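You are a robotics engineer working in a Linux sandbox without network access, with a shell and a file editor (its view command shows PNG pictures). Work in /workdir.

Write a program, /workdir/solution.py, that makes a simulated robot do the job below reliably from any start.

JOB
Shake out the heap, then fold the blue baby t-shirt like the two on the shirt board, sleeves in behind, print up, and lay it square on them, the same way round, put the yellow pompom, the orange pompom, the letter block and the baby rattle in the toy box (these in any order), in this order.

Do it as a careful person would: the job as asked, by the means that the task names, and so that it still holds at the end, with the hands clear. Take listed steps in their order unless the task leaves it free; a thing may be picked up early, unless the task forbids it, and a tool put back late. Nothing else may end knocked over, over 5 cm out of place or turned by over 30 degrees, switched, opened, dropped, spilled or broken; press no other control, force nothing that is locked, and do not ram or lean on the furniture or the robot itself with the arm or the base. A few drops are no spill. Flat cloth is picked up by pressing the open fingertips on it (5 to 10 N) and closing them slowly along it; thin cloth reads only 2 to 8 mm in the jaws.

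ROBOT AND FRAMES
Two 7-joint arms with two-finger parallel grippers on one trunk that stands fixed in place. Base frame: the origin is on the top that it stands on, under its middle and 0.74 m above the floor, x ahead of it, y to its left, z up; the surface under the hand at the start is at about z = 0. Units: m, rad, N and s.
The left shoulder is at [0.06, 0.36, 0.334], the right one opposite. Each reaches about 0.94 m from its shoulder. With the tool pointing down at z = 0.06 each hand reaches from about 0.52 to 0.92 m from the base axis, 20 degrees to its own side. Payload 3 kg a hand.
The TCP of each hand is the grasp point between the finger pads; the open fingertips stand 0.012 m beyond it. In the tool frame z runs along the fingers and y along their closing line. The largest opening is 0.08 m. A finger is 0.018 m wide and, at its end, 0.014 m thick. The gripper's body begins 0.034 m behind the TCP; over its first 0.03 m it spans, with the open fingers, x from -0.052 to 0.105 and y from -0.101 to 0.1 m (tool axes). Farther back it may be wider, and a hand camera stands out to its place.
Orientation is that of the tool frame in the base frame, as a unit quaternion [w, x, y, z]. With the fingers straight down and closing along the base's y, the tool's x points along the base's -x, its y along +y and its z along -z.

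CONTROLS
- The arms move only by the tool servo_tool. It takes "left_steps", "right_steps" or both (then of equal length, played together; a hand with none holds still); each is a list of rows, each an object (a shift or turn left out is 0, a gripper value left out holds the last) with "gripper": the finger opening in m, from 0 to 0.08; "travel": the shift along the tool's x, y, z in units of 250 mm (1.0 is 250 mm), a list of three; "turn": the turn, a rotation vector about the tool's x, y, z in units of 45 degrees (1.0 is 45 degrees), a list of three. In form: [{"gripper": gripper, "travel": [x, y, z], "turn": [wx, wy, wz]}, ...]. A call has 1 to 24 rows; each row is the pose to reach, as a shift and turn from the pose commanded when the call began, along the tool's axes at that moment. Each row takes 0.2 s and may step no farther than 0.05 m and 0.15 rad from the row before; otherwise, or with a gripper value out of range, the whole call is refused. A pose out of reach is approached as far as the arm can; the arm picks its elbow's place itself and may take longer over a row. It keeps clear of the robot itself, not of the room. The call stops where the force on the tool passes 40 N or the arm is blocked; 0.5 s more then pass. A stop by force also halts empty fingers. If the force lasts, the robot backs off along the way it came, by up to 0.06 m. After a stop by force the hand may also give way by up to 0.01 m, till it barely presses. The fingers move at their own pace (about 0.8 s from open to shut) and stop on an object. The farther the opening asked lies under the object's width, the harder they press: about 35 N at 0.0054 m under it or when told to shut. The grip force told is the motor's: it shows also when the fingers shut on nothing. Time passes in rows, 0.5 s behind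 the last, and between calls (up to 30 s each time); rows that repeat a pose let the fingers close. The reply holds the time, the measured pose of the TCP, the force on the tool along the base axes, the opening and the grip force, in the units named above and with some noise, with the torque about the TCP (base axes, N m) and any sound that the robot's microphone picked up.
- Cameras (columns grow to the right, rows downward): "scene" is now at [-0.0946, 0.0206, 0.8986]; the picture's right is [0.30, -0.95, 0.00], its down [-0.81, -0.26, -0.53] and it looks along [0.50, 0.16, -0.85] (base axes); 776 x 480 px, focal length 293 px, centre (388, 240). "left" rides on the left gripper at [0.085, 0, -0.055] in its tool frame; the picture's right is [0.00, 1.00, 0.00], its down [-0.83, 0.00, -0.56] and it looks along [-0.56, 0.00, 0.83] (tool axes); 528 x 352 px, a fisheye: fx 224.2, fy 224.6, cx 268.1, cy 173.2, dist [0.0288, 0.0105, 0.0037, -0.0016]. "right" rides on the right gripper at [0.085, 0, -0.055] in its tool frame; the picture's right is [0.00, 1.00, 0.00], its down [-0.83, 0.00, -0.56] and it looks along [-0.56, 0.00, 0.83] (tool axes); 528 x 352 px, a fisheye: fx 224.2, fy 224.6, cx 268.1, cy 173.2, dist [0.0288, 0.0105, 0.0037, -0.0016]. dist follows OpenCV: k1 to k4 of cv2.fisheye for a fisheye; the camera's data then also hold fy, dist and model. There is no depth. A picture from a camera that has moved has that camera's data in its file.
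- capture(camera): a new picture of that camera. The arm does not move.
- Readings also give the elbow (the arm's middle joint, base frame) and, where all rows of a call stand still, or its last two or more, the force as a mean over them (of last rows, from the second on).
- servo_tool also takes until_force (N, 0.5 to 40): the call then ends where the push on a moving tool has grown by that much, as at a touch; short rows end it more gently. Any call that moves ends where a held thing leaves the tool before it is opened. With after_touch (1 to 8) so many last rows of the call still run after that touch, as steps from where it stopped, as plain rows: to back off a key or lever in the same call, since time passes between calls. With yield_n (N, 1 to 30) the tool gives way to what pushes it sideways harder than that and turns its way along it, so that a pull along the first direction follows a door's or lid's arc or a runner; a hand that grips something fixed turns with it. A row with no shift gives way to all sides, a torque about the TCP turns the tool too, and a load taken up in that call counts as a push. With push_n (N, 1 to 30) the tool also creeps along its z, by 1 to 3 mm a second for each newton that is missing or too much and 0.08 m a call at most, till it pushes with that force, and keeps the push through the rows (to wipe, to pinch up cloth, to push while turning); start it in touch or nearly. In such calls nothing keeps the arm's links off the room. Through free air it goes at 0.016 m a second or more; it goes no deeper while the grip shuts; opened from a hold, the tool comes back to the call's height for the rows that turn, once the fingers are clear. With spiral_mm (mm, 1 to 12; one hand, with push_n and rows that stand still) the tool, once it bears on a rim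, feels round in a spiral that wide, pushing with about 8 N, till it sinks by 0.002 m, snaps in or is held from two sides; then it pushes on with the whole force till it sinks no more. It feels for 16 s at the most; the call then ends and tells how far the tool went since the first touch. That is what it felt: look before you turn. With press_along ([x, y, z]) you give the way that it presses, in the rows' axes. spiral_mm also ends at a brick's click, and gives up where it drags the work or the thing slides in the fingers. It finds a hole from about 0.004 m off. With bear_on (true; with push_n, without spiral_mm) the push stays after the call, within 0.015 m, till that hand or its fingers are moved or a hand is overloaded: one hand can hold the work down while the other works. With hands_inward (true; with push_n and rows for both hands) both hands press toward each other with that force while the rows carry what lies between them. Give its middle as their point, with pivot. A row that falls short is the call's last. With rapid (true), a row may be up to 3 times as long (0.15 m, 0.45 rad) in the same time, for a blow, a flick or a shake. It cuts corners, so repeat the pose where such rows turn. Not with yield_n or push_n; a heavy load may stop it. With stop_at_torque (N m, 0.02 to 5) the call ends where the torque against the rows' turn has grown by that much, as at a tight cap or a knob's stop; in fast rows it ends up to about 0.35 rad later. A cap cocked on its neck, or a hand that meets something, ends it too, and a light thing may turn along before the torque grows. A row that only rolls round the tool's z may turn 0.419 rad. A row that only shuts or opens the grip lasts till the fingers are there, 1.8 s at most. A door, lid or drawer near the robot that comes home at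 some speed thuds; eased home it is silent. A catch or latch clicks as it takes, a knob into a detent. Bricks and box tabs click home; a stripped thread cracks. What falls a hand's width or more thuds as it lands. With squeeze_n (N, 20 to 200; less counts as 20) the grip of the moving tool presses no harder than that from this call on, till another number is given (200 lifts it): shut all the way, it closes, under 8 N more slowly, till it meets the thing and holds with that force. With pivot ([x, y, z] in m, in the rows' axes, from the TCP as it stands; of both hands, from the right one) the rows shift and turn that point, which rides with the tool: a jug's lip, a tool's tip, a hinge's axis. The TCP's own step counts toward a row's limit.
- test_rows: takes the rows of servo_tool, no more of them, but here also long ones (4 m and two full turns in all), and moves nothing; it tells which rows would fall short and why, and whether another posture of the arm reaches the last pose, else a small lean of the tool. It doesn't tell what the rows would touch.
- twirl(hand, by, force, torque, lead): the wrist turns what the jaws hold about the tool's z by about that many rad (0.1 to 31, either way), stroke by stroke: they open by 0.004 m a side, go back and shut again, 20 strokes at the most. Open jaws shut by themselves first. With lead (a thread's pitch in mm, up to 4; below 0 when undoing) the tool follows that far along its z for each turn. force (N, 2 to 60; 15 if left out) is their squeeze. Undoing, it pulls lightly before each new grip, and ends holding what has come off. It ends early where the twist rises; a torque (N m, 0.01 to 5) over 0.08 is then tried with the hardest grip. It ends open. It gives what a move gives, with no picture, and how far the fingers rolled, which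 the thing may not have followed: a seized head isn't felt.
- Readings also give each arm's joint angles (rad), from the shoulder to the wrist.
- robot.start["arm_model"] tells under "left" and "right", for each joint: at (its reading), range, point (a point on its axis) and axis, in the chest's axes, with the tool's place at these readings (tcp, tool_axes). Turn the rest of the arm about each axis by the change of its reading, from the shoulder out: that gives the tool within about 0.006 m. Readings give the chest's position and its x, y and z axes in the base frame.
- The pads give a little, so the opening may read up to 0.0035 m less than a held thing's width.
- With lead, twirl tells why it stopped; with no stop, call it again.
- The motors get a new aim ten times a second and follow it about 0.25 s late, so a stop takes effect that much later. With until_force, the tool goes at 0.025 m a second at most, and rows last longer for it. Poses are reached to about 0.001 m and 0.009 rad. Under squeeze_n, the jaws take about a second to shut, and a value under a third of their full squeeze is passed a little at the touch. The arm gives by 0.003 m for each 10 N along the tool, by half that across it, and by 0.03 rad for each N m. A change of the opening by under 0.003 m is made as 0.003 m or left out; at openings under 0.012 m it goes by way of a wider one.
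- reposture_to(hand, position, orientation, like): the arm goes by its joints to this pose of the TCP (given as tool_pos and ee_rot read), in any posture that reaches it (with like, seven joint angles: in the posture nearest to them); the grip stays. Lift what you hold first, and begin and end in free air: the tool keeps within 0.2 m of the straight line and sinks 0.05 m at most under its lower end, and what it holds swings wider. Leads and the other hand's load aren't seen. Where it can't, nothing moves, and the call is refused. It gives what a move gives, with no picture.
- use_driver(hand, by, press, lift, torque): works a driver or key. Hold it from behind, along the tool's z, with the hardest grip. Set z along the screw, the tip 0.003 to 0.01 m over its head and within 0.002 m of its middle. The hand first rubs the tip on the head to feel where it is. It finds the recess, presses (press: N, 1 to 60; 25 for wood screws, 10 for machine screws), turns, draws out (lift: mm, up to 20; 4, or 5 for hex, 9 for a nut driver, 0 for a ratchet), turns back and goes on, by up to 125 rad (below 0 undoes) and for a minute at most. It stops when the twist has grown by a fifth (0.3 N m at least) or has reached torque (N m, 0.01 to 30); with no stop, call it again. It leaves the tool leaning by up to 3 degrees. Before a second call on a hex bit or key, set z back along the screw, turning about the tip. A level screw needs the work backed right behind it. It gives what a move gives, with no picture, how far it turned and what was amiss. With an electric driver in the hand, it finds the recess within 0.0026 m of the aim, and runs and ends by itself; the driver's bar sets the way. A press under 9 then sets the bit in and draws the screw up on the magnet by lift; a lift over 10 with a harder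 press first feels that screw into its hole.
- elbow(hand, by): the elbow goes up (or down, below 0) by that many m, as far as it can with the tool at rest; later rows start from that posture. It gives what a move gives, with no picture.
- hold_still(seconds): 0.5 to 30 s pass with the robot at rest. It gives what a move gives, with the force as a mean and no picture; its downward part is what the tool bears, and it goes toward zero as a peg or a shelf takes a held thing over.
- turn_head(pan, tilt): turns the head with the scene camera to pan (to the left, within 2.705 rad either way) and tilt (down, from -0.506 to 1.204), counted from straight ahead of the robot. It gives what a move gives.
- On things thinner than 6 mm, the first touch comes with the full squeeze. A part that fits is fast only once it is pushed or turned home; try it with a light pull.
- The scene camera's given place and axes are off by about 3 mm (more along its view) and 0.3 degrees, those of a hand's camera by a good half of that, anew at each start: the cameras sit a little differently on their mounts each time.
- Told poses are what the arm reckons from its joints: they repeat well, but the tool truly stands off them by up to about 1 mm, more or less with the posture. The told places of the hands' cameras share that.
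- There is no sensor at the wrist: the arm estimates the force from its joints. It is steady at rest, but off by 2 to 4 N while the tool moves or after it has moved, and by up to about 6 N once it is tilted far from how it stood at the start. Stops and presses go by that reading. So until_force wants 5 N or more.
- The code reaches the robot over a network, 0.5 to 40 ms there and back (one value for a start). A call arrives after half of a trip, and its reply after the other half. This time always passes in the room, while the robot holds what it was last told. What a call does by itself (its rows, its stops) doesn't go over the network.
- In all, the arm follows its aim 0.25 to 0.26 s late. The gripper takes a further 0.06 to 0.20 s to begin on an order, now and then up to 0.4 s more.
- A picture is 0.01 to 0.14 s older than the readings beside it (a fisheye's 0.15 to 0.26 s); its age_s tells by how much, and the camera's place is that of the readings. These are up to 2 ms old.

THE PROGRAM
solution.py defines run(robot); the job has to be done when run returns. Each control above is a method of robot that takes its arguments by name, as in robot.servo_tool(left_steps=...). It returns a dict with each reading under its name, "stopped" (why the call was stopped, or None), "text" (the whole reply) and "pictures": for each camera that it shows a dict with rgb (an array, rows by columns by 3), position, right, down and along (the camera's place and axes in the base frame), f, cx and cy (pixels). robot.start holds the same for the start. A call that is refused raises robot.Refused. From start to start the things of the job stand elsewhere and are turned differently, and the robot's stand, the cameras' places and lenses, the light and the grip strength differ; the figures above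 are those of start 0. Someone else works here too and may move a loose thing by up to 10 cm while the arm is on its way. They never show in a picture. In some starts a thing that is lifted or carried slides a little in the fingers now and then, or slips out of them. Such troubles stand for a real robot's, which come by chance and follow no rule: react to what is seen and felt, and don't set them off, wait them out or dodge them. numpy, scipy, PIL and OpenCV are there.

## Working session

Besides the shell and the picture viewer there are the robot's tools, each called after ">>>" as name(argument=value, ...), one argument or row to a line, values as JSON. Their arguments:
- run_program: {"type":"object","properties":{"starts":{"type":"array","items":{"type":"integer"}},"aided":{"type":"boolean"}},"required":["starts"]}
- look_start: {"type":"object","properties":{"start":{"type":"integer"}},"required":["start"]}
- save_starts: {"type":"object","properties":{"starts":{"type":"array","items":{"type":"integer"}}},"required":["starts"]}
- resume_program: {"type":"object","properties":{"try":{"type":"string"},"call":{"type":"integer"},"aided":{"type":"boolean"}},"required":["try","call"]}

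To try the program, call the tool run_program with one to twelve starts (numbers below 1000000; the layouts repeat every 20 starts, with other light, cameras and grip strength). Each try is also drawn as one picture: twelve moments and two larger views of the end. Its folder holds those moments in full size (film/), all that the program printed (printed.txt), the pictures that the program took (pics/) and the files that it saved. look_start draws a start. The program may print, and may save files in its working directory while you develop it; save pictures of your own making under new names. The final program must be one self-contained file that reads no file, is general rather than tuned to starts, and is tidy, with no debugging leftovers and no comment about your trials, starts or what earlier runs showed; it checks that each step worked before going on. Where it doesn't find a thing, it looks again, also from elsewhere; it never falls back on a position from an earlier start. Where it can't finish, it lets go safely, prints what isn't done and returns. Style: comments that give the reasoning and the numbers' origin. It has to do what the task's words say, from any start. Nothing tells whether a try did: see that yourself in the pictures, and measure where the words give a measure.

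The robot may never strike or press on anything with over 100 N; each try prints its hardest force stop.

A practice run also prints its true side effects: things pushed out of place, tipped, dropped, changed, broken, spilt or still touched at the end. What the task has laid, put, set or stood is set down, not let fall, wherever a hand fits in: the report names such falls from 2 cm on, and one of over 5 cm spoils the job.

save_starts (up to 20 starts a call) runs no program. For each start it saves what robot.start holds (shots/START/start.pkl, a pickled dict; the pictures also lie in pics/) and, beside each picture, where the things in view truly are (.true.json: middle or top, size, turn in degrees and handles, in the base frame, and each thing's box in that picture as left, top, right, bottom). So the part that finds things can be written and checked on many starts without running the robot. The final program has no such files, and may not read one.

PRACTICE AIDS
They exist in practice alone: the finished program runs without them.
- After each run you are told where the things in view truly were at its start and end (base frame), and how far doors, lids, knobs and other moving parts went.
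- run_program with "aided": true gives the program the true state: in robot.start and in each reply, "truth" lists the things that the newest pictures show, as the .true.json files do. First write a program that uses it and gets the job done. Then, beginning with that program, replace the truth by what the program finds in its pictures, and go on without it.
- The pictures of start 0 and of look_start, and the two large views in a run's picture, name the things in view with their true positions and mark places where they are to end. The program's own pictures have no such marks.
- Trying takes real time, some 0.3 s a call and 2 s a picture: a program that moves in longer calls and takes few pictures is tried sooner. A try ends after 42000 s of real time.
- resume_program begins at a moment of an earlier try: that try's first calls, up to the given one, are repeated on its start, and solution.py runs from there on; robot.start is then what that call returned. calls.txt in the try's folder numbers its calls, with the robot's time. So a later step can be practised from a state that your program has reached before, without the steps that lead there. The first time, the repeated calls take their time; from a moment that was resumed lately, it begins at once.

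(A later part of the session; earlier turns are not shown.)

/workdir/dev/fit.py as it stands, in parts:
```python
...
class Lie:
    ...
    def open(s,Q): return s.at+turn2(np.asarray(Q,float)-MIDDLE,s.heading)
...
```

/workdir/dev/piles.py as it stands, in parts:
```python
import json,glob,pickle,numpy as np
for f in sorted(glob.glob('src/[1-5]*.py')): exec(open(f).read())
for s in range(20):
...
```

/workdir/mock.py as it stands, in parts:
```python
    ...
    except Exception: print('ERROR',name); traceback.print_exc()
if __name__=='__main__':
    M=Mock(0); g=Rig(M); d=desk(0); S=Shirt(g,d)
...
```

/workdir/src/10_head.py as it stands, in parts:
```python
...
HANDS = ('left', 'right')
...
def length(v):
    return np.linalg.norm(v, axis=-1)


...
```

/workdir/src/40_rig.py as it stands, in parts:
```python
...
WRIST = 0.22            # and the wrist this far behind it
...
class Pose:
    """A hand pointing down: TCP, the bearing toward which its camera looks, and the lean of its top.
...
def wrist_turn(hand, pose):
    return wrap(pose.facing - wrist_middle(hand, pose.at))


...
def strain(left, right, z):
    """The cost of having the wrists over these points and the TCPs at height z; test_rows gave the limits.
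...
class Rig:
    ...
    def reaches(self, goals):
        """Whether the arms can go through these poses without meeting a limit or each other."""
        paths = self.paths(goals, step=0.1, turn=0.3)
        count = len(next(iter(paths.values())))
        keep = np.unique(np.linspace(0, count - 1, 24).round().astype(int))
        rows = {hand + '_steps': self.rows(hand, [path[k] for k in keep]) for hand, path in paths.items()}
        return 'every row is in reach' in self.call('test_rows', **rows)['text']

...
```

>>> run_program(
  starts=[0,3,8,9],
)

```text
start 0: the program ran to its end; ended at 13 s after 641 calls; force stops 0; side effects: none; picture: runs/015_start0/film.png
truly, at the start (base frame, m): blue baby t-shirt middle [0.462, -0.074, 0.03], its own corners (two of the hem, then the upper outer ends) [[0.477, -0.103, 0.001], [0.414, -0.128, 0.002], [0.385, -0.109, 0.001], [0.524, -0.022, 0.001]], the middle of its top edge [0.426, -0.087, 0.034], 22% lying open; pompom middle [0.229, 0.216, 0.028], turned 178.0 degrees; toy box top [0.472, 0.168, 0.01], turned -92.0 degrees; pompom middle [0.245, 0.13, 0.028], turned -92.0 degrees; letter block middle [0.339, 0.235, 0.024], turned -84.0 degrees; baby rattle middle [0.335, 0.131, 0.021], turned -98.0 degrees; light switch rocker middle [0.786, 0.4, 0.453], turned to 7.0 degrees (shut -7.0, open 7.0); toy box middle [0.472, 0.168, 0.031], turned -92.0 degrees; toy board middle [0.382, 0.171, 0.003], turned -92.0 degrees; sewing tub middle [0.678, 0.201, 0.035], turned -90.0 degrees
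truly, at the end (base frame, m): blue baby t-shirt middle [0.462, -0.074, 0.03], its own corners (two of the hem, then the upper outer ends) [[0.477, -0.103, 0.001], [0.414, -0.128, 0.002], [0.385, -0.109, 0.001], [0.524, -0.022, 0.001]], the middle of its top edge [0.426, -0.087, 0.034], 22% lying open; pompom middle [0.229, 0.216, 0.028], turned 178.0 degrees; toy box top [0.472, 0.168, 0.01], turned -92.0 degrees; pompom middle [0.245, 0.13, 0.028], turned -92.0 degrees; letter block middle [0.339, 0.235, 0.024], turned -84.0 degrees; baby rattle middle [0.335, 0.131, 0.021], turned -98.0 degrees; folded baby t-shirt middle [0.449, -0.544, 0.036], turned -87.0 degrees; folded baby t-shirt middle [0.456, -0.542, 0.016], turned -89.0 degrees; shirt board middle [0.453, -0.541, 0.003], turned -88.0 degrees; toy board middle [0.382, 0.171, 0.003], turned -92.0 degrees; toy box middle [0.472, 0.168, 0.031], turned -92.0 degrees; light switch rocker middle [0.786, 0.4, 0.453], turned to 7.0 degrees (shut -7.0, open 7.0); sewing tub middle [0.678, 0.201, 0.035], turned -90.0 degrees
truly, parts that move: light switch rocker turns from -7 (shut) to 7 (open) degrees: 7 at the start, 7 to 7 on the way, 7 at the end
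639

start 3: the program ran to its end; ended at 17 s after 587 calls; force stops 0; side effects: none; picture: runs/015_start3/film.png
truly, at the start (base frame, m): blue baby t-shirt middle [0.446, -0.085, 0.03], its own corners (two of the hem, then the upper outer ends) [[0.431, -0.057, 0.001], [0.494, -0.032, 0.002], [0.523, -0.051, 0.001], [0.384, -0.138, 0.002]], the middle of its top edge [0.482, -0.073, 0.034], 22% lying open; pompom middle [0.243, 0.236, 0.028], turned -91.0 degrees; toy box top [0.467, 0.184, 0.01], turned -91.0 degrees; pompom middle [0.242, 0.141, 0.028], turned -91.0 degrees; letter block middle [0.333, 0.248, 0.024], turned -83.0 degrees; baby rattle middle [0.332, 0.144, 0.021], turned -97.0 degrees; toy box middle [0.467, 0.184, 0.031], turned -91.0 degrees; sewing tub middle [0.677, 0.201, 0.035], turned -90.0 degrees; toy board middle [0.377, 0.185, 0.003], turned -91.0 degrees; light switch rocker middle [0.785, 0.4, 0.453], turned to 7.0 degrees (shut -7.0, open 7.0)
truly, at the end (base frame, m): blue baby t-shirt middle [0.446, -0.085, 0.03], its own corners (two of the hem, then the upper outer ends) [[0.431, -0.057, 0.001], [0.494, -0.032, 0.002], [0.523, -0.051, 0.001], [0.384, -0.138, 0.002]], the middle of its top edge [0.482, -0.073, 0.034], 22% lying open; pompom middle [0.243, 0.236, 0.028], turned -91.0 degrees; toy box top [0.467, 0.184, 0.01], turned -91.0 degrees; pompom middle [0.242, 0.141, 0.028], turned -91.0 degrees; letter block middle [0.333, 0.248, 0.024], turned -83.0 degrees; baby rattle middle [0.332, 0.144, 0.021], turned -97.0 degrees; folded baby t-shirt middle [0.483, -0.539, 0.036], turned -79.0 degrees; folded baby t-shirt middle [0.489, -0.532, 0.016], turned -80.0 degrees; shirt board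 middle [0.486, -0.536, 0.003], turned -79.0 degrees; toy box middle [0.467, 0.184, 0.031], turned -91.0 degrees; toy board middle [0.377, 0.185, 0.003], turned -91.0 degrees; light switch rocker middle [0.785, 0.4, 0.453], turned to 7.0 degrees (shut -7.0, open 7.0); sewing tub middle [0.677, 0.201, 0.035], turned -90.0 degrees
truly, parts that move: light switch rocker turns from -7 (shut) to 7 (open) degrees: 7 at the start, 7 to 7 on the way, 7 at the end
585

start 8: the program ran to its end; ended at 27 s after 597 calls; force stops 0; side effects: none; picture: runs/015_start8/film.png
truly, at the start (base frame, m): blue baby t-shirt middle [0.446, 0.015, 0.03], its own corners (two of the hem, then the upper outer ends) [[0.431, 0.043, 0.001], [0.494, 0.068, 0.002], [0.523, 0.049, 0.001], [0.384, -0.038, 0.001]], the middle of its top edge [0.482, 0.027, 0.034], 22% lying open; pompom middle [0.237, 0.314, 0.028], turned 110.0 degrees; toy box top [0.471, 0.235, 0.01], turned -93.0 degrees; pompom middle [0.244, 0.201, 0.028], turned -93.0 degrees; letter block middle [0.339, 0.304, 0.024], turned -85.0 degrees; baby rattle middle [0.334, 0.2, 0.021], turned -99.0 degrees; toy box middle [0.471, 0.235, 0.031], turned -93.0 degrees; toy board middle [0.381, 0.239, 0.003], turned -93.0 degrees; sewing tub middle [0.68, 0.274, 0.035], turned -89.0 degrees; light switch rocker middle [0.785, 0.5, 0.453], turned to 7.0 degrees (shut -7.0, open 7.0)
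truly, at the end (base frame, m): blue baby t-shirt middle [0.446, 0.015, 0.03], its own corners (two of the hem, then the upper outer ends) [[0.431, 0.043, 0.001], [0.494, 0.068, 0.002], [0.523, 0.049, 0.001], [0.384, -0.038, 0.001]], the middle of its top edge [0.482, 0.027, 0.034], 22% lying open; pompom middle [0.237, 0.314, 0.028], turned 110.0 degrees; toy box top [0.471, 0.235, 0.01], turned -93.0 degrees; pompom middle [0.244, 0.201, 0.028], turned -93.0 degrees; letter block middle [0.339, 0.304, 0.024], turned -85.0 degrees; baby rattle middle [0.334, 0.2, 0.021], turned -99.0 degrees; toy box middle [0.471, 0.235, 0.031], turned -93.0 degrees; toy board middle [0.381, 0.239, 0.003], turned -93.0 degrees; folded baby t-shirt middle [0.452, -0.326, 0.036], turned -59.0 degrees; folded baby t-shirt middle [0.454, -0.323, 0.016], turned -60.0 degrees; shirt board middle [0.453, -0.322, 0.003], turned -59.0 degrees; sewing tub middle [0.68, 0.274, 0.035], turned -89.0 degrees
truly, parts that move: light switch rocker turns from -7 (shut) to 7 (open) degrees: 7 at the start, 7 to 7 on the way, 7 at the end
595

start 9: the program ran to its end; ended at 17 s after 620 calls; force stops 0; side effects: none; picture: runs/015_start9/film.png
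truly, at the start (base frame, m): blue baby t-shirt middle [0.446, -0.085, 0.03], its own corners (two of the hem, then the upper outer ends) [[0.431, -0.057, 0.001], [0.494, -0.032, 0.002], [0.523, -0.051, 0.001], [0.384, -0.138, 0.002]], the middle of its top edge [0.482, -0.073, 0.034], 22% lying open; pompom middle [0.254, 0.205, 0.028], turned -90.0 degrees; toy box top [0.479, 0.155, 0.01], turned -90.0 degrees; pompom middle [0.268, 0.119, 0.028], turned -70.0 degrees; letter block middle [0.334, 0.231, 0.024], turned 39.0 degrees; baby rattle middle [0.344, 0.113, 0.021], turned -96.0 degrees; light switch rocker middle [0.785, 0.4, 0.453], turned to 7.0 degrees (shut -7.0, open 7.0); toy box middle [0.479, 0.155, 0.031], turned -90.0 degrees; toy board middle [0.389, 0.155, 0.003], turned -90.0 degrees; sewing tub middle [0.679, 0.18, 0.035], turned -90.0 degrees
truly, at the end (base frame, m): blue baby t-shirt middle [0.446, -0.085, 0.03], its own corners (two of the hem, then the upper outer ends) [[0.431, -0.057, 0.001], [0.494, -0.032, 0.002], [0.523, -0.051, 0.001], [0.384, -0.138, 0.002]], the middle of its top edge [0.482, -0.073, 0.034], 22% lying open; pompom middle [0.254, 0.205, 0.028], turned -90.0 degrees; toy box top [0.479, 0.155, 0.01], turned -90.0 degrees; pompom middle [0.268, 0.119, 0.028], turned -70.0 degrees; letter block middle [0.334, 0.231, 0.024], turned 39.0 degrees; baby rattle middle [0.344, 0.113, 0.021], turned -96.0 degrees; folded baby t-shirt middle [0.444, -0.567, 0.036], turned -59.0 degrees; folded baby t-shirt middle [0.447, -0.563, 0.016], turned -60.0 degrees; shirt board middle [0.446, -0.563, 0.003], turned -60.0 degrees; toy board middle [0.389, 0.155, 0.003], turned -90.0 degrees; toy box middle [0.479, 0.155,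 0.031], turned -90.0 degrees; light switch rocker middle [0.785, 0.4, 0.453], turned to 7.0 degrees (shut -7.0, open 7.0); sewing tub middle [0.679, 0.18, 0.035], turned -90.0 degrees
truly, parts that move: light switch rocker turns from -7 (shut) to 7 (open) degrees: 7 at the start, 7 to 7 on the way, 7 at the end
618
```

```bash
cd /workdir; cat > dev/t_data.py <<'E'
import pickle,glob,re,collections,numpy as np
for f in sorted(glob.glob('src/[1-5]*.py')): exec(open(f).read())
np.set_printoptions(precision=3,suppress=True,linewidth=200)
D=[d for f in glob.glob('runs/015_*/data.pkl') for d in pickle.load(open(f,'rb'))]
ok=np.array(['every row is in reach' in d[5] for d in D])
if __name__=='__main__':
    print(len(D),ok.mean())
    c=collections.Counter(re.sub(r'[-\d.]+','#',d[5])[:170] for d,o in zip(D,ok) if not o)
    for k,v in c.most_common(14): print(v,k)
    print([d[5] for d,o in zip(D,ok) if not o][5])
    def cost(d):
        return np.sqrt(sum(strain(*[d[3][h][j]['at']+WRIST*d[3][h][j]['lean'] for h in HANDS],0.02) for j in ([1,3] if d[0]<3 else [1])))
    c=np.array([cost(d) for d in D]); k=np.array([d[0] for d in D])
    b=[0,0.005,0.015,0.025,0.035,0.05,0.065,0.08,0.1,0.13,1]
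    for kk in range(4): print(kk,' '.join(f'{lo:.3f}:{ok[m].mean():.2f}({m.sum()})' for lo,hi in zip(b,b[1:]) if (m:=(k==kk)&(c>=lo)&(c<hi)).any()))
E
python3 dev/t_data.py
```

```text
2437 0.4764054164956914
170 left hand would fall short: row # (row #: the arm would meet the other arm; short by # m and # rad; another posture of the arm reaches the last pose)
right hand would fal
167 left hand would fall short: row # (row #: the arm would meet the other arm; short by # m and # rad; another posture of the arm reaches the last pose)
74 right hand would fall short: row #, #, #, #, #, #, #, #, # (row #: the arm would meet the robot's body; short by # m and # rad; another posture of the arm reaches the las
63 left hand would fall short: row #, # (row #: the arm would meet the other arm; short by # m and # rad; another posture of the arm reaches the last pose)
right hand would 
40 left hand would fall short: row #, #, #, # (row #: the arm is stretched; short by # m and # rad; another posture of the arm reaches the last pose)
35 left hand would fall short: row #, # (row #: the arm would meet the other arm; short by # m and # rad; another posture of the arm reaches the last pose)
32 right hand would fall short: row # (row #: the arm would meet the robot's body; short by # m and # rad; another posture of the arm reaches the last pose)
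31 right hand would fall short: row #, #, #, #, #, #, #, #, #, # (row #: the arm would meet the robot's body; short by # m and # rad; another posture of the arm reaches the 
27 left hand would fall short: row #, #, # (row #: the arm is stretched; short by # m and # rad; no clear posture reaches the last pose from here)
26 left hand would fall short: row #, #, #, # (row #: the arm would meet the other arm; short by # m and # rad; another posture of the arm reaches the last pose)
right hand 
25 right hand would fall short: row #, #, #, #, #, #, #, # (row #: the arm would meet the robot's body; short by # m and # rad; another posture of the arm reaches the last p
24 left hand would fall short: row #, #, # (row #: the arm would meet the other arm; short by # m and # rad; another posture of the arm reaches the last pose)
right hand wou
23 left hand would fall short: row #, #, #, # (row #: the arm would meet the other arm; short by # m and # rad; another posture of the arm reaches the last pose)
22 right hand would fall short: row #, #, #, #, # (row #: the arm would meet the robot's body; short by # m and # rad; another posture of the arm reaches the last pose)
right hand would fall short: row 3, 4, 5, 6, 7, 8 (row 3: the arm would meet the robot's body; short by 0.009 m and 0.017 rad; another posture of the arm reaches the last pose)
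0 0.000:0.96(108) 0.005:0.93(71) 0.015:0.83(46) 0.025:0.72(32) 0.035:0.52(42) 0.050:0.48(44) 0.065:0.29(52) 0.080:0.18(66) 0.100:0.18(51) 0.130:0.08(50)
1 0.000:0.91(105) 0.005:0.91(66) 0.015:0.83(41) 0.025:0.77(26) 0.035:0.59(56) 0.050:0.42(65) 0.065:0.33(55) 0.080:0.29(68) 0.100:0.14(71) 0.130:0.05(40)
2 0.000:0.51(111) 0.005:0.72(47) 0.015:0.56(27) 0.025:0.84(43) 0.035:0.62(50) 0.050:0.44(62) 0.065:0.32(57) 0.080:0.37(84) 0.100:0.12(131) 0.130:0.06(203)
3 0.000:0.93(113) 0.005:0.88(50) 0.015:0.89(28) 0.025:0.64(39) 0.035:0.50(42) 0.050:0.30(43) 0.065:0.20(40) 0.080:0.10(39) 0.100:0.09(54) 0.130:0.00(19)
```

```bash
cd /workdir; cat > dev/t_d2.py <<'E'
exec(open('dev/t_data.py').read().split("if __name__")[0])
def cost(d): return np.sqrt(sum(strain(*[d[3][h][j]['at']+WRIST*d[3][h][j]['lean'] for h in HANDS],0.02) for j in ([1,3] if d[0]<3 else [1])))
rows=[]
for d,o in zip(D,ok):
    if o or cost(d)>0.035: continue
    m=re.findall(r'(left|right) hand would fall short: row ([\d, ]+) \(row \d+: ([^;]+); short by ([\d.]+) m and ([\d.]+)',d[5])
    for hd,rs,why,a,b in m[:1]:
        r=int(rs.split(',')[0]); q=d[4][hd][r-1]; n=len(d[4][hd]); oth=d[4]['left' if hd=='right' else 'right'][r-1]
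        rows.append((why,hd,d[0],round(np.degrees(d[2])),r,n,len(rs.split(',')),q['at'].round(2).tolist(),round(q['z'],2),round(wrist_turn(hd,Pose(**q)),1),q['lean'].round(2).tolist(),oth['at'].round(2).tolist(),oth['lean'].round(2).tolist(),a,b))
c=collections.Counter(r[:3] for r in rows); print(c)
import random; random.seed(0)
for key in c:
    for r in random.sample([r for r in rows if r[:3]==key],min(c[key],3 if c[key]<15 else 7)): print(r[0][-12:],*r[1:])
# cross fold: by wrist distance
for lo in np.arange(0.05,0.3,0.02):
    m=[o for d,o in zip(D,ok) if d[0]==2 and cost(d)<0.05 and lo<=length((d[3]['left'][1]['at']+WRIST*d[3]['left'][1]['lean'])-(d[3]['right'][1]['at']+WRIST*d[3]['right'][1]['lean']))<lo+0.02]
    if m: print(round(lo,2),len(m),np.mean(m).round(2))
E
python3 dev/t_d2.py
```

```text
Counter({('the arm would meet the other arm', 'left', 2): 52, ("the arm would meet the robot's body", 'right', 2): 17, ("the arm would meet the robot's body", 'right', 3): 15, ("the arm would meet the robot's body", 'right', 1): 12, ("the arm would meet the robot's body", 'right', 0): 10, ('the arm would meet the other arm', 'left', 0): 10, ('the arm would meet the other arm', 'left', 3): 8, ('the arm would meet the other arm', 'right', 2): 6, ('the arm would meet the other arm', 'right', 1): 5, ('the arm would meet the other arm', 'left', 1): 5, ('joint 4 at its end (1 is at the shoulder)', 'right', 2): 4, ("the arm would meet the robot's body", 'left', 1): 4, ('joint 1, 6 at its end (1 is at the shoulder)', 'right', 2): 3, ('the arm is stretched', 'left', 1): 2, ('the arm is stretched', 'left', 0): 2, ('joint 1, 2 at its end (1 is at the shoulder)', 'left', 2): 2, ('the arm is stretched', 'left', 3): 2, ('joint 2, 4 at its end (1 is at the shoulder)', 'left', 3): 2, ("the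 arm would meet the robot's body", 'left', 0): 1, ('joint 4 at its end (1 is at the shoulder)', 'left', 0): 1, ('joint 4 at its end (1 is at the shoulder)', 'right', 0): 1, ('joint 2, 4 at its end (1 is at the shoulder)', 'right', 3): 1, ("the arm would meet the robot's body", 'left', 3): 1, ('joint 6, 7 at its end (1 is at the shoulder)', 'left', 2): 1, ('the arm would meet the other arm', 'right', 3): 1, ('the arm is stretched', 'right', 3): 1, ('the arm would meet the other arm', 'right', 0): 1, ('joint 2, 4 at its end (1 is at the shoulder)', 'right', 2): 1})
is stretched left 1 81 9 13 1 [0.67, -0.2] 0.02 -0.6 [0.06, 0.33] [0.56, -0.4] [0.0, 0.0] 0.006 0.0
is stretched left 1 30 9 13 1 [0.66, -0.2] 0.02 -1.5 [-0.3, -0.17] [0.44, -0.23] [-0.3, -0.17] 0.021 0.0
robot's body right 3 336 3 8 6 [0.29, -0.31] 0.22 0.2 [0.0, -0.0] [0.33, 0.25] [0.07, 0.15] 0.009 0.017
robot's body right 3 280 7 10 1 [0.21, 0.01] 0.16 -1.4 [-0.29, -0.05] [0.44, 0.16] [0.1, 0.02] 0.066 0.035
robot's body right 3 343 3 8 6 [0.29, -0.3] 0.22 0.2 [-0.02, -0.06] [0.3, 0.24] [-0.03, -0.12] 0.018 0.035
robot's body right 3 299 4 9 6 [0.28, -0.24] 0.21 -0.4 [-0.12, -0.07] [0.41, 0.21] [0.12, 0.06] 0.076 0.035
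robot's body right 3 297 9 9 1 [0.3, -0.09] 0.02 -0.8 [-0.21, -0.11] [0.5, 0.01] [0.21, 0.11] 0.039 0.0
robot's body right 3 299 3 9 7 [0.31, -0.29] 0.23 -0.2 [-0.13, -0.07] [0.38, 0.26] [-0.09, -0.05] 0.02 0.017
robot's body right 3 116 7 9 3 [0.37, -0.36] 0.14 0.0 [-0.22, -0.11] [0.56, -0.26] [-0.3, -0.15] 0.024 0.017
robot's body right 1 241 7 12 1 [0.15, -0.1] 0.08 -0.6 [0.12, 0.21] [0.32, 0.04] [0.12, 0.21] 0.009 0.0
robot's body right 1 206 6 13 1 [0.23, -0.0] 0.16 -1.1 [-0.26, -0.12] [0.46, 0.16] [0.09, 0.04] 0.035 0.017
robot's body right 1 235 7 13 1 [0.2, 0.02] 0.14 -0.7 [-0.14, -0.19] [0.42, 0.21] [0.2, 0.28] 0.054 0.052
he other arm left 2 311 8 13 1 [0.67, -0.14] 0.08 -1.3 [0.0, 0.0] [0.56, -0.24] [-0.26, -0.22] 0.043 0.0
he other arm left 2 30 12 12 1 [0.23, -0.12] 0.03 0.6 [-0.17, 0.3] [0.3, -0.24] [0.0, 0.0] 0.005 0.0
he other arm left 2 7 11 11 1 [0.31, -0.04] 0.03 -0.0 [-0.01, 0.12] [0.33, -0.17] [0.03, -0.24] 0.053 0.0
he other arm left 2 311 8 12 1 [0.67, -0.1] 0.02 -1.4 [0.09, 0.08] [0.57, -0.18] [-0.18, -0.16] 0.012 0.0
he other arm left 2 27 12 12 1 [0.36, -0.12] 0.03 0.3 [-0.11, 0.21] [0.42, -0.23] [0.05, -0.11] 0.037 0.0
he other arm left 2 203 8 12 1 [0.32, -0.01] 0.02 0.2 [-0.05, 0.11] [0.37, -0.13] [0.09, -0.22] 0.022 0.0
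he other arm left 2 204 8 12 5 [0.29, -0.1] 0.02 0.4 [-0.1, 0.22] [0.34, -0.22] [0.05, -0.11] 0.023 0.0
robot's body right 2 128 6 12 1 [0.18, -0.02] 0.14 -1.0 [-0.09, -0.07] [0.32, 0.08] [0.19, 0.15] 0.027 0.017
robot's body right 2 123 6 12 3 [0.21, -0.04] 0.14 -0.9 [-0.1, -0.07] [0.36, 0.05] [0.2, 0.13] 0.009 0.0
robot's body right 2 164 3 12 10 [0.3, -0.3] 0.22 0.2 [-0.02, -0.06] [0.3, 0.22] [0.03, 0.12] 0.01 0.017
robot's body right 2 125 4 12 6 [0.32, -0.22] 0.19 -0.3 [-0.19, -0.13] [0.4, 0.14] [0.0, 0.0] 0.029 0.017
robot's body right 2 152 7 11 5 [0.31, -0.06] 0.02 -0.2 [-0.16, -0.3] [0.37, 0.05] [0.06, 0.11] 0.055 0.0
robot's body right 2 150 3 12 10 [0.3, -0.29] 0.22 0.0 [-0.06, -0.11] [0.33, 0.23] [0.03, 0.05] 0.028 0.035
robot's body right 2 148 7 11 2 [0.25, -0.12] 0.02 -0.3 [0.0, 0.0] [0.32, -0.01] [0.18, 0.29] 0.052 0.0
he other arm right 1 262 8 11 1 [0.26, -0.16] 0.04 0.2 [0.04, 0.24] [0.33, 0.04] [0.04, 0.24] 0.022 0.0
he other arm right 1 270 9 12 4 [0.23, -0.14] 0.04 0.2 [0.0, 0.24] [0.27, 0.07] [0.0, 0.24] 0.038 0.0
he other arm right 1 233 9 11 1 [0.27, -0.23] 0.07 -0.0 [0.15, 0.19] [0.41, -0.07] [0.15, 0.19] 0.025 0.0
robot's body right 0 355 9 15 1 [0.22, -0.04] 0.14 -1.6 [-0.24, 0.02] [0.51, 0.02] [0.34, -0.03] 0.034 0.035
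robot's body right 0 353 9 15 1 [0.22, -0.02] 0.14 -1.6 [-0.34, 0.03] [0.51, 0.03] [0.24, -0.02] 0.06 0.07
robot's body right 0 52 7 11 3 [0.19, -0.2] 0.02 -0.4 [0.2, 0.27] [0.25, 0.01] [0.14, 0.19] 0.04 0.0
he other arm left 0 218 10 13 1 [0.67, -0.12] 0.04 -1.4 [-0.19, -0.15] [0.53, -0.28] [-0.19, -0.15] 0.028 0.0
he other arm left 0 213 11 13 1 [0.66, -0.1] 0.07 -1.5 [-0.2, -0.13] [0.48, -0.22] [-0.28, -0.19] 0.028 0.0
he other arm left 0 302 6 12 1 [0.41, 0.09] 0.14 0.1 [0.13, -0.2] [0.58, -0.04] [0.07, -0.1] 0.01 0.017
he other arm left 3 130 8 8 1 [0.7, -0.1] 0.02 -1.4 [-0.18, -0.16] [0.53, -0.24] [-0.18, -0.16] 0.055 0.0
he other arm left 3 359 5 7 1 [0.19, 0.07] 0.14 -0.0 [0.0, 0.24] [0.19, -0.14] [0.0, 0.34] 0.011 0.017
he other arm left 3 242 8 10 1 [0.55, -0.05] 0.14 0.6 [0.3, -0.16] [0.75, -0.15] [0.3, -0.16] 0.025 0.017
is stretched left 0 218 9 13 1 [0.67, -0.17] 0.02 -1.3 [-0.19, -0.15] [0.55, -0.36] [-0.19, -0.15] 0.011 0.0
is stretched left 0 206 7 13 3 [0.69, -0.11] 0.14 -1.6 [0.3, 0.15] [0.5, -0.29] [0.0, 0.0] 0.016 0.052
he shoulder) left 2 150 11 11 1 [0.59, -0.12] 0.03 -1.0 [0.12, 0.21] [0.53, -0.24] [-0.06, -0.1] 0.04 0.0
he shoulder) left 2 156 11 11 1 [0.64, -0.08] 0.03 -0.9 [0.05, 0.11] [0.58, -0.2] [-0.1, -0.22] 0.026 0.0
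he shoulder) right 2 169 7 11 2 [0.31, -0.22] 0.02 0.5 [0.0, 0.0] [0.33, -0.09] [0.07, 0.33] 0.059 0.0
he shoulder) right 2 171 7 11 2 [0.28, -0.17] 0.02 0.3 [0.0, 0.0] [0.3, -0.04] [0.05, 0.34] 0.057 0.0
he shoulder) right 2 172 7 11 2 [0.3, -0.21] 0.02 0.5 [0.0, 0.0] [0.32, -0.08] [0.05, 0.34] 0.059 0.0
he other arm left 1 125 10 12 3 [0.52, -0.05] 0.07 0.1 [0.07, -0.1] [0.64, -0.22] [0.07, -0.1] 0.025 0.0
he other arm left 1 106 9 11 3 [0.48, -0.05] 0.07 -0.1 [0.06, -0.23] [0.53, -0.25] [0.03, -0.12] 0.052 0.0
he other arm left 1 47 8 13 2 [0.67, -0.16] 0.08 -1.2 [-0.23, -0.25] [0.47, -0.26] [-0.23, -0.25] 0.056 0.0
robot's body left 0 78 8 11 2 [0.26, 0.04] 0.04 -0.3 [0.05, 0.24] [0.25, -0.18] [0.05, 0.24] 0.037 0.0
he shoulder) left 0 64 5 11 1 [0.21, 0.12] 0.14 -0.6 [0.14, 0.31] [0.18, -0.12] [0.1, 0.22] 0.066 0.244
robot's body left 1 316 7 13 1 [0.19, -0.0] 0.14 0.8 [-0.24, 0.24] [0.3, -0.21] [-0.17, 0.17] 0.025 0.017
robot's body left 1 280 8 12 1 [0.22, 0.11] 0.02 -0.0 [0.0, 0.0] [0.18, -0.11] [-0.02, 0.12] 0.057 0.0
robot's body left 1 173 12 15 4 [0.3, 0.04] 0.04 1.2 [-0.34, 0.05] [0.5, -0.03] [0.34, -0.05] 0.055 0.0
he shoulder) right 0 66 7 11 2 [0.19, -0.21] 0.02 -0.1 [0.13, 0.31] [0.21, 0.02] [0.09, 0.22] 0.04 0.0
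he shoulder) right 3 332 4 8 1 [0.26, -0.23] 0.19 -0.1 [-0.0, -0.0] [0.32, 0.19] [0.0, -0.0] 0.022 0.035
robot's body left 3 19 7 8 1 [0.2, 0.03] 0.08 0.3 [-0.08, 0.23] [0.27, -0.18] [-0.08, 0.23] 0.008 0.0
he shoulder) right 2 319 8 11 4 [0.35, -0.11] 0.04 -0.2 [-0.22, -0.26] [0.44, -0.01] [0.0, 0.0] 0.034 0.0
he shoulder) right 2 297 11 13 3 [0.38, -0.12] 0.07 -0.6 [-0.3, -0.16] [0.5, -0.06] [0.11, 0.06] 0.053 0.0
he shoulder) right 2 297 11 13 3 [0.39, -0.1] 0.07 -0.6 [-0.3, -0.15] [0.5, -0.04] [0.11, 0.05] 0.077 0.0
he other arm right 2 166 6 11 1 [0.24, -0.1] 0.08 -0.0 [-0.03, -0.12] [0.28, 0.05] [0.06, 0.23] 0.05 0.0
he other arm right 2 154 8 11 4 [0.28, -0.14] 0.04 -0.1 [0.0, 0.0] [0.34, -0.02] [0.15, 0.31] 0.061 0.0
he other arm right 2 143 8 11 4 [0.37, -0.1] 0.04 -0.2 [-0.14, -0.19] [0.45, 0.01] [0.2, 0.27] 0.015 0.0
is stretched left 3 128 9 9 1 [0.61, -0.23] 0.02 -1.2 [-0.19, -0.15] [0.43, -0.37] [-0.19, -0.15] 0.022 0.0
is stretched left 3 155 9 9 1 [0.69, -0.17] 0.02 -0.9 [0.14, 0.31] [0.59, -0.37] [0.0, 0.0] 0.033 0.0
he shoulder) left 2 162 10 12 3 [0.4, 0.02] 0.07 -0.7 [0.08, 0.23] [0.36, -0.1] [-0.04, -0.11] 0.024 0.017
he other arm right 3 28 6 8 1 [0.27, -0.19] 0.14 1.0 [-0.16, 0.3] [0.17, 0.0] [-0.11, 0.21] 0.01 0.035
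is stretched right 3 251 9 11 1 [0.7, 0.11] 0.14 1.8 [0.11, -0.04] [0.45, 0.2] [-0.23, 0.08] 0.004 0.0
he other arm right 0 214 12 12 1 [0.29, -0.04] 0.03 -0.7 [0.28, 0.2] [0.5, 0.02] [0.28, 0.2] 0.027 0.0
he shoulder) left 3 258 7 11 2 [0.29, 0.17] 0.18 0.7 [-0.26, 0.05] [0.52, -0.07] [0.09, -0.02] 0.034 0.07
he shoulder) left 3 31 4 8 4 [0.26, 0.15] 0.19 0.3 [-0.12, 0.2] [0.36, -0.3] [-0.0, -0.0] 0.043 0.052
he shoulder) right 2 124 4 12 2 [0.27, -0.2] 0.19 -0.5 [-0.07, -0.05] [0.35, 0.16] [0.13, 0.09] 0.046 0.017
0.17 29 0.62
0.19 54 0.52
0.21 92 0.37
0.23 42 0.86
0.25 30 0.93
0.27 31 0.94
```

```bash
cd /workdir; ls; ls src dev; wc -l src/*.py dev/*.py; cat build.sh
```

```text
bak
build.sh
common.py
dev
lg.py
mock.py
ov.py
pics
runs
sh2.py
sheet.py
shots
solution.py
src
start0
t_arm.py
t_fit.py
t_hold.py
t_p.py
t_plan.py
t_side.py
t_things.py
dev:
base.py
e1.py
e10.py
e2.py
e3.py
e4.py
e5.py
e6.py
e7.py
e8.py
e9.py
fit.py
log.py
piles.py
t_13.py
t_brk.py
t_d2.py
t_data.py
t_flat.py
t_land.py
vis0.py

src:
10_head.py
20_vision.py
30_things.py
40_rig.py
50_desk.py
55_model.py
60_shirt.py
70_toys.py
    88 src/10_head.py
   177 src/20_vision.py
    93 src/30_things.py
   198 src/40_rig.py
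    74 src/50_desk.py
   236 src/55_model.py
   378 src/60_shirt.py
   204 src/70_toys.py
    62 dev/base.py
    15 dev/e1.py
    24 dev/e10.py
    11 dev/e2.py
    16 dev/e3.py
    61 dev/e4.py
    35 dev/e5.py
    12 dev/e6.py
    25 dev/e7.py
    32 dev/e8.py
    11 dev/e9.py
    88 dev/fit.py
    26 dev/log.py
    10 dev/piles.py
    15 dev/t_13.py
    12 dev/t_brk.py
    17 dev/t_d2.py
    15 dev/t_data.py
    22 dev/t_flat.py
    13 dev/t_land.py
    36 dev/vis0.py
  2006 total
#!/bin/sh
cat src/[1-7]*.py dev/log.py dev/$1.py > solution.py && python3 -m pyflakes solution.py 2>/dev/null; python3 -c "import ast;ast.parse(open('solution.py').read())" && wc -l solution.py
```

```bash
cd /workdir; cat src/10_head.py src/20_vision.py
```

```text
"""Shake out a baby t-shirt, fold it like those on the shirt board, lay it on them, and box the toys.

All seeing is done in top views: a picture is projected onto a level plane, things are cut out by
colour, and their known outlines are matched to the cut-outs. Lengths are in m, angles in rad.
"""
import contextlib
import functools
import itertools

import cv2
import numpy as np
from scipy.spatial import cKDTree
from scipy.spatial.transform import Rotation

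HANDS = ('left', 'right')
SHOULDER = {'left': np.array([0.06, 0.36]), 'right': np.array([0.06, -0.36])}


class Setback(Exception):
    """A step did not work; the caller looks again and tries anew."""


class GiveUp(Exception):
    """A part of the job cannot be done."""


def report(setback):
    print(f'Trying again: {setback}.')


# ---------------------------------------------------------------- plane geometry

def unit(angle):
    return np.stack([np.cos(angle), np.sin(angle)], -1)


def bearing(v):
    return float(np.arctan2(v[1], v[0]))


def wrap(angle, period=2 * np.pi):
    return (angle + period / 2) % period - period / 2


def length(v):
    return np.linalg.norm(v, axis=-1)


def turned(points, angle):
    points = np.asarray(points, float)
    c, s = np.cos(angle), np.sin(angle)
    return np.stack([c * points[..., 0] - s * points[..., 1], s * points[..., 0] + c * points[..., 1]], -1)


def rectangle(along, across):
    return np.array([(-1, -1), (1, -1), (1, 1), (-1, 1)]) * (along / 2, across / 2)


def edge_points(polygon, step=0.005):
    """Evenly spaced points round a polygon, with their outward normals."""
    polygon = np.asarray(polygon, float)
    if cv2.contourArea(polygon.astype(np.float32), oriented=True) < 0:
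        polygon = polygon[::-1]
    ring = np.vstack([polygon, polygon[:1]])
    run = np.r_[0, np.cumsum(length(np.diff(ring, axis=0)))]
    at = np.arange(0, run[-1], step)
    points = np.stack([np.interp(at, run, ring[:, k]) for k in (0, 1)], 1)
    way = np.roll(points, -2, 0) - np.roll(points, 2, 0)
    return points, turned(way, -np.pi / 2) / np.maximum(length(way), 1e-9)[:, None]


def beyond(polygon, points):
    """How far each point lies outside a polygon (below 0: inside)."""
    ring = np.asarray(polygon, np.float32)
    return -np.array([cv2.pointPolygonTest(ring, (float(x), float(y)), True) for x, y in points])


class Place:
    """Where a flat thing lies: the origin of its own frame and the bearing of its first axis."""

    def __init__(self, at, heading):
        self.at, self.heading = np.array(at, float), float(heading)

    def world(self, own):
        return self.at + turned(own, self.heading)

    def own(self, world):
        return turned(np.asarray(world) - self.at, -self.heading)


# ---------------------------------------------------------------- top views

# The grid covers the desk in front of the robot; 2 mm is about what the cameras resolve there.
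CELL, CORNER = 0.002, np.array([0.80, 0.50])
GRID = CORNER - CELL * np.stack(np.meshgrid(np.arange(370), np.arange(640), indexing='ij'), -1)


def project(picture, points):
    d = points - np.asarray(picture['position'])
    x, y, z = (d @ np.asarray(picture[axis]) for axis in ('right', 'down', 'along'))
    if picture.get('model') == 'fisheye':
        r = np.maximum(np.hypot(x, y), 1e-9)
        angle = np.arctan2(r, z)
        scale = angle * np.polyval([*picture['dist'][::-1], 1], angle ** 2) / r
    else:
        scale = 1 / np.maximum(z, 1e-6)
    return picture['cx'] + picture['f'] * x * scale, picture['cy'] + picture.get('fy', picture['f']) * y * scale


def balanced(rgb):
    """The picture without its colour cast: desk, wall and robot, which fill most of it, are grey."""
    rgb = rgb.astype(np.float32)
    sample = rgb[::4, ::4].reshape(-1, 3)
    low, high = sample.min(1), sample.max(1)
    grey = sample[(low > 40) & (high < 250) & (low > 0.62 * high) & (sample[:, 2] < 1.25 * sample[:, 0])]
    return rgb / np.median(grey / grey.mean(1, keepdims=True), axis=0) if len(grey) > 200 else rgb


def square(cells):
    return np.ones((cells, cells), np.uint8)


class TopView:
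    """Pictures projected onto the level plane at height z; each cell comes from the nearest camera."""

    def __init__(self, pictures, z):
        self.rgb = np.zeros((*GRID.shape[:2], 3), np.float32)
        nearest = np.full(GRID.shape[:2], np.inf)
        for picture in pictures:
            rows, columns = picture['rgb'].shape[:2]
            u, v = project(picture, np.dstack([GRID, np.full(GRID.shape[:2], z)]))
            seen = (u > 1) & (u < columns - 1) & (v > 1) & (v < rows - 1)
            if picture.get('model') == 'fisheye':
                # The hand's own fingers begin at 0.64 of the picture's height, the dark rim at 1.15 f.
                seen &= (v < 0.62 * rows) & (np.hypot(u - picture['cx'], v - picture['cy']) < 1.1 * picture['f'])
            away = np.where(seen, length(GRID - np.asarray(picture['position'])[:2]), np.inf)
            rgb = cv2.remap(balanced(picture['rgb']), np.float32(u - 0.5), np.float32(v - 0.5), cv2.INTER_LINEAR)
            self.rgb[away < nearest] = rgb[away < nearest]
            nearest = np.minimum(nearest, away)
        self.seen, self.z, self.eye = np.isfinite(nearest), z, np.asarray(pictures[0]['position'])
        r, g, b = np.moveaxis(cv2.GaussianBlur(self.rgb, (0, 0), 0.8) + 4, -1, 0)
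        # Colour ratios that do not change with brightness; all are 0 on grey.
        self.warm, self.red, self.yellow = (r - b) / (r + b), (r - g) / (r + g), (g - b) / (g + b)

    def sees(self, points):
        cells = np.clip(np.round((CORNER - points) / CELL).astype(int), 0, np.array(self.seen.shape) - 1)
        return cv2.erode(self.seen.astype(np.uint8), square(5))[cells[..., 0], cells[..., 1]] > 0

    def blobs(self, mask, gap=0.01, least=0.0002):
        """Filled patches of a mask, largest first; gaps are bridged, specks under `least` m2 dropped."""
        mask = cv2.morphologyEx((mask & self.seen).astype(np.uint8), cv2.MORPH_OPEN, square(3))
        mask = cv2.morphologyEx(mask, cv2.MORPH_CLOSE, square(int(gap / CELL) | 1))
        rings, _ = cv2.findContours(mask, cv2.RETR_EXTERNAL, cv2.CHAIN_APPROX_NONE)
        rings = [ring for ring in rings if cv2.contourArea(ring) * CELL ** 2 > least]
        return [Blob(self, ring) for ring in sorted(rings, key=cv2.contourArea, reverse=True)]

    def shirt(self):
        # The blue cloth reads about -0.28 warm and -0.19 red; the limits lie half way to grey.
        blobs = self.blobs((self.warm < -0.15) & (self.red < -0.09), least=0.002)
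        return blobs[0] if blobs else None

    def duck(self):
        """Cells in the colour of the shirts' print, which reads about 0.5 yellow and 0.07 red."""
        return self.seen & (self.yellow > 0.27) & (self.red < 0.13)

    def square_edges(self, at, inner, outer):
        """The bearing, within 45 degrees of x, of the edges of a square that show in a ring round a point."""
        along, across = np.gradient(cv2.GaussianBlur(self.rgb[..., 0], (0, 0), 0.6))
        slope = (along + 1j * across)[(length(GRID - at) > inner) & (length(GRID - at) < outer)]
        return float(np.angle(np.sum(slope ** 4 / (np.abs(slope) ** 2 + 1))) / 4)

    def cardboard(self):
        """Cells in the colour of the box and the shirt board: about 0.27 warm and 0.11 red."""
        return (self.warm > 0.16) & (self.red > 0.05) & (self.yellow > 0.08) & (self.warm < 0.45)


class Blob:
    """A patch in a top view: its cells and the part of its rim that is a true edge, not the view's."""

    def __init__(self, view, ring):
        self.view, self.ring = view, ring
        self.mask = cv2.drawContours(np.zeros(GRID.shape[:2], np.uint8), [ring], -1, 1, -1) > 0
        self.points = GRID[self.mask]
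        self.centre, self.area = self.points.mean(0), len(self.points) * CELL ** 2
        self.polygon = CORNER - CELL * ring[:, 0, ::-1]
        rim, normals = edge_points(self.polygon)
        row, column = np.round((CORNER - rim) / CELL).astype(int).T
        true_edge = cv2.erode(view.seen.astype(np.uint8), square(7), borderValue=0)[row, column] > 0
        self.whole = bool(true_edge.all())
        # The ring runs through the outermost cells' middles, half a cell inside the edge.
        self.rim, self.normals = (rim + normals * CELL / 2)[true_edge], normals[true_edge]

    def hull(self, *others):
        return Blob(self.view, cv2.convexHull(np.vstack([blob.ring for blob in (self, *others)])))

    def cuboid(self, sides, bottom, top):
        """The place of the cuboid whose silhouette is most like this patch, and the mean miss of the rim."""
        eye, fits = self.view.eye, []
        spread = (eye[2] - self.view.z) / (eye[2] - np.array([bottom, top]))
        for heading in np.radians(np.arange(-90, 90, 2)):
            place = Place(self.centre, heading)
            for _ in range(2):
                corners = eye[:2] + (place.world(rectangle(*sides)) - eye[:2]) * spread[:, None, None]
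                silhouette = cv2.convexHull(corners.reshape(-1, 2).astype(np.float32))[:, 0]
                moments = cv2.moments(silhouette)
                shift = self.centre - np.array([moments['m10'], moments['m01']]) / moments['m00']
                place.at += shift
            fits.append((np.abs(beyond(silhouette + shift, self.rim)).mean(), place))
        miss, place = min(fits, key=lambda fit: fit[0])
        return place, miss


class Outline:
    """The known outline of a flat thing, to be matched to a rim that may show only a part of it."""

    NEAR = 0.006    # a rim point this near counts as on the outline: two pixels of the scene camera

    def __init__(self, polygon, part=slice(None)):
        self.polygon = np.asarray(polygon, float)
        self.points, self.normals = (values[part] for values in edge_points(polygon))
        self.tree = cKDTree(self.oriented(self.points, self.normals))

    @staticmethod
    def oriented(points, normals):
        """Points for a neighbour search in which an edge facing another way counts as farther."""
        return np.hstack([points, 0.008 * normals])

    def settle(self, place, blob, within=0.02):
        """Slide the outline from `place` onto the blob's rim, heeding ever nearer points only."""
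        for reach in np.maximum(within * 0.75 ** np.arange(8), 0.007):
            rim = place.own(blob.rim)
            away, k = self.tree.query(self.oriented(rim, turned(blob.normals, -place.heading)))
            near = away < reach
            if near.sum() < 10:
                break
            rim, normal = rim[near], self.normals[k[near]]
            rates = np.column_stack([normal, rim[:, 0] * normal[:, 1] - rim[:, 1] * normal[:, 0]])
            misses = ((rim - self.points[k[near]]) * normal).sum(1)
            # The small damping holds still what a lone straight edge leaves free.
            step = np.linalg.solve(rates.T @ rates + np.diag([0.5, 0.5, 0.002]), rates.T @ misses)
            place = Place(place.world(step[:2]), place.heading + step[2])
        return place

    def shown(self, place, blob):
        """For each point of the outline, whether the blob's rim runs there."""
        rim = cKDTree(self.oriented(place.own(blob.rim), turned(blob.normals, -place.heading)))
        return rim.query(self.oriented(self.points, self.normals))[0] < 1.3 * self.NEAR

    def score(self, place, blob):
        """Rim on the outline speaks for a place, rim well outside it against."""
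        return self.shown(place, blob).sum() - 0.7 * (beyond(self.polygon, place.own(blob.rim)) > 2 * self.NEAR).sum()

    def find(self, blob):
        """Likely places, best first: rim points vote for the shifts that put a like-facing edge on them."""
        bin_size, peaks = 0.008, []
        for heading in np.radians(np.arange(0, 360, 4)):
            i, j = np.nonzero(blob.normals @ turned(self.normals, heading).T > 0.95)
            bins = np.round((blob.rim[i] - turned(self.points[j], heading) - blob.centre) / bin_size).astype(int) + 100
            votes = np.bincount(bins[:, 0] * 200 + bins[:, 1], minlength=40000).reshape(200, 200)
            votes = cv2.GaussianBlur(votes.astype(np.float32), (3, 3), 0.7)
            best = np.array(np.unravel_index(votes.argmax(), votes.shape))
            peaks.append((votes.max(), Place(blob.centre + (best - 100) * bin_size, heading)))
        tops = [p for k, p in enumerate(peaks) if p[0] >= max(peaks[k - 1][0], peaks[(k + 1) % len(peaks)][0])]
        places = [self.settle(place, blob) for _, place in sorted(tops, key=lambda p: -p[0])[:10]]
        return sorted(places, key=lambda place: -self.score(place, blob))
```

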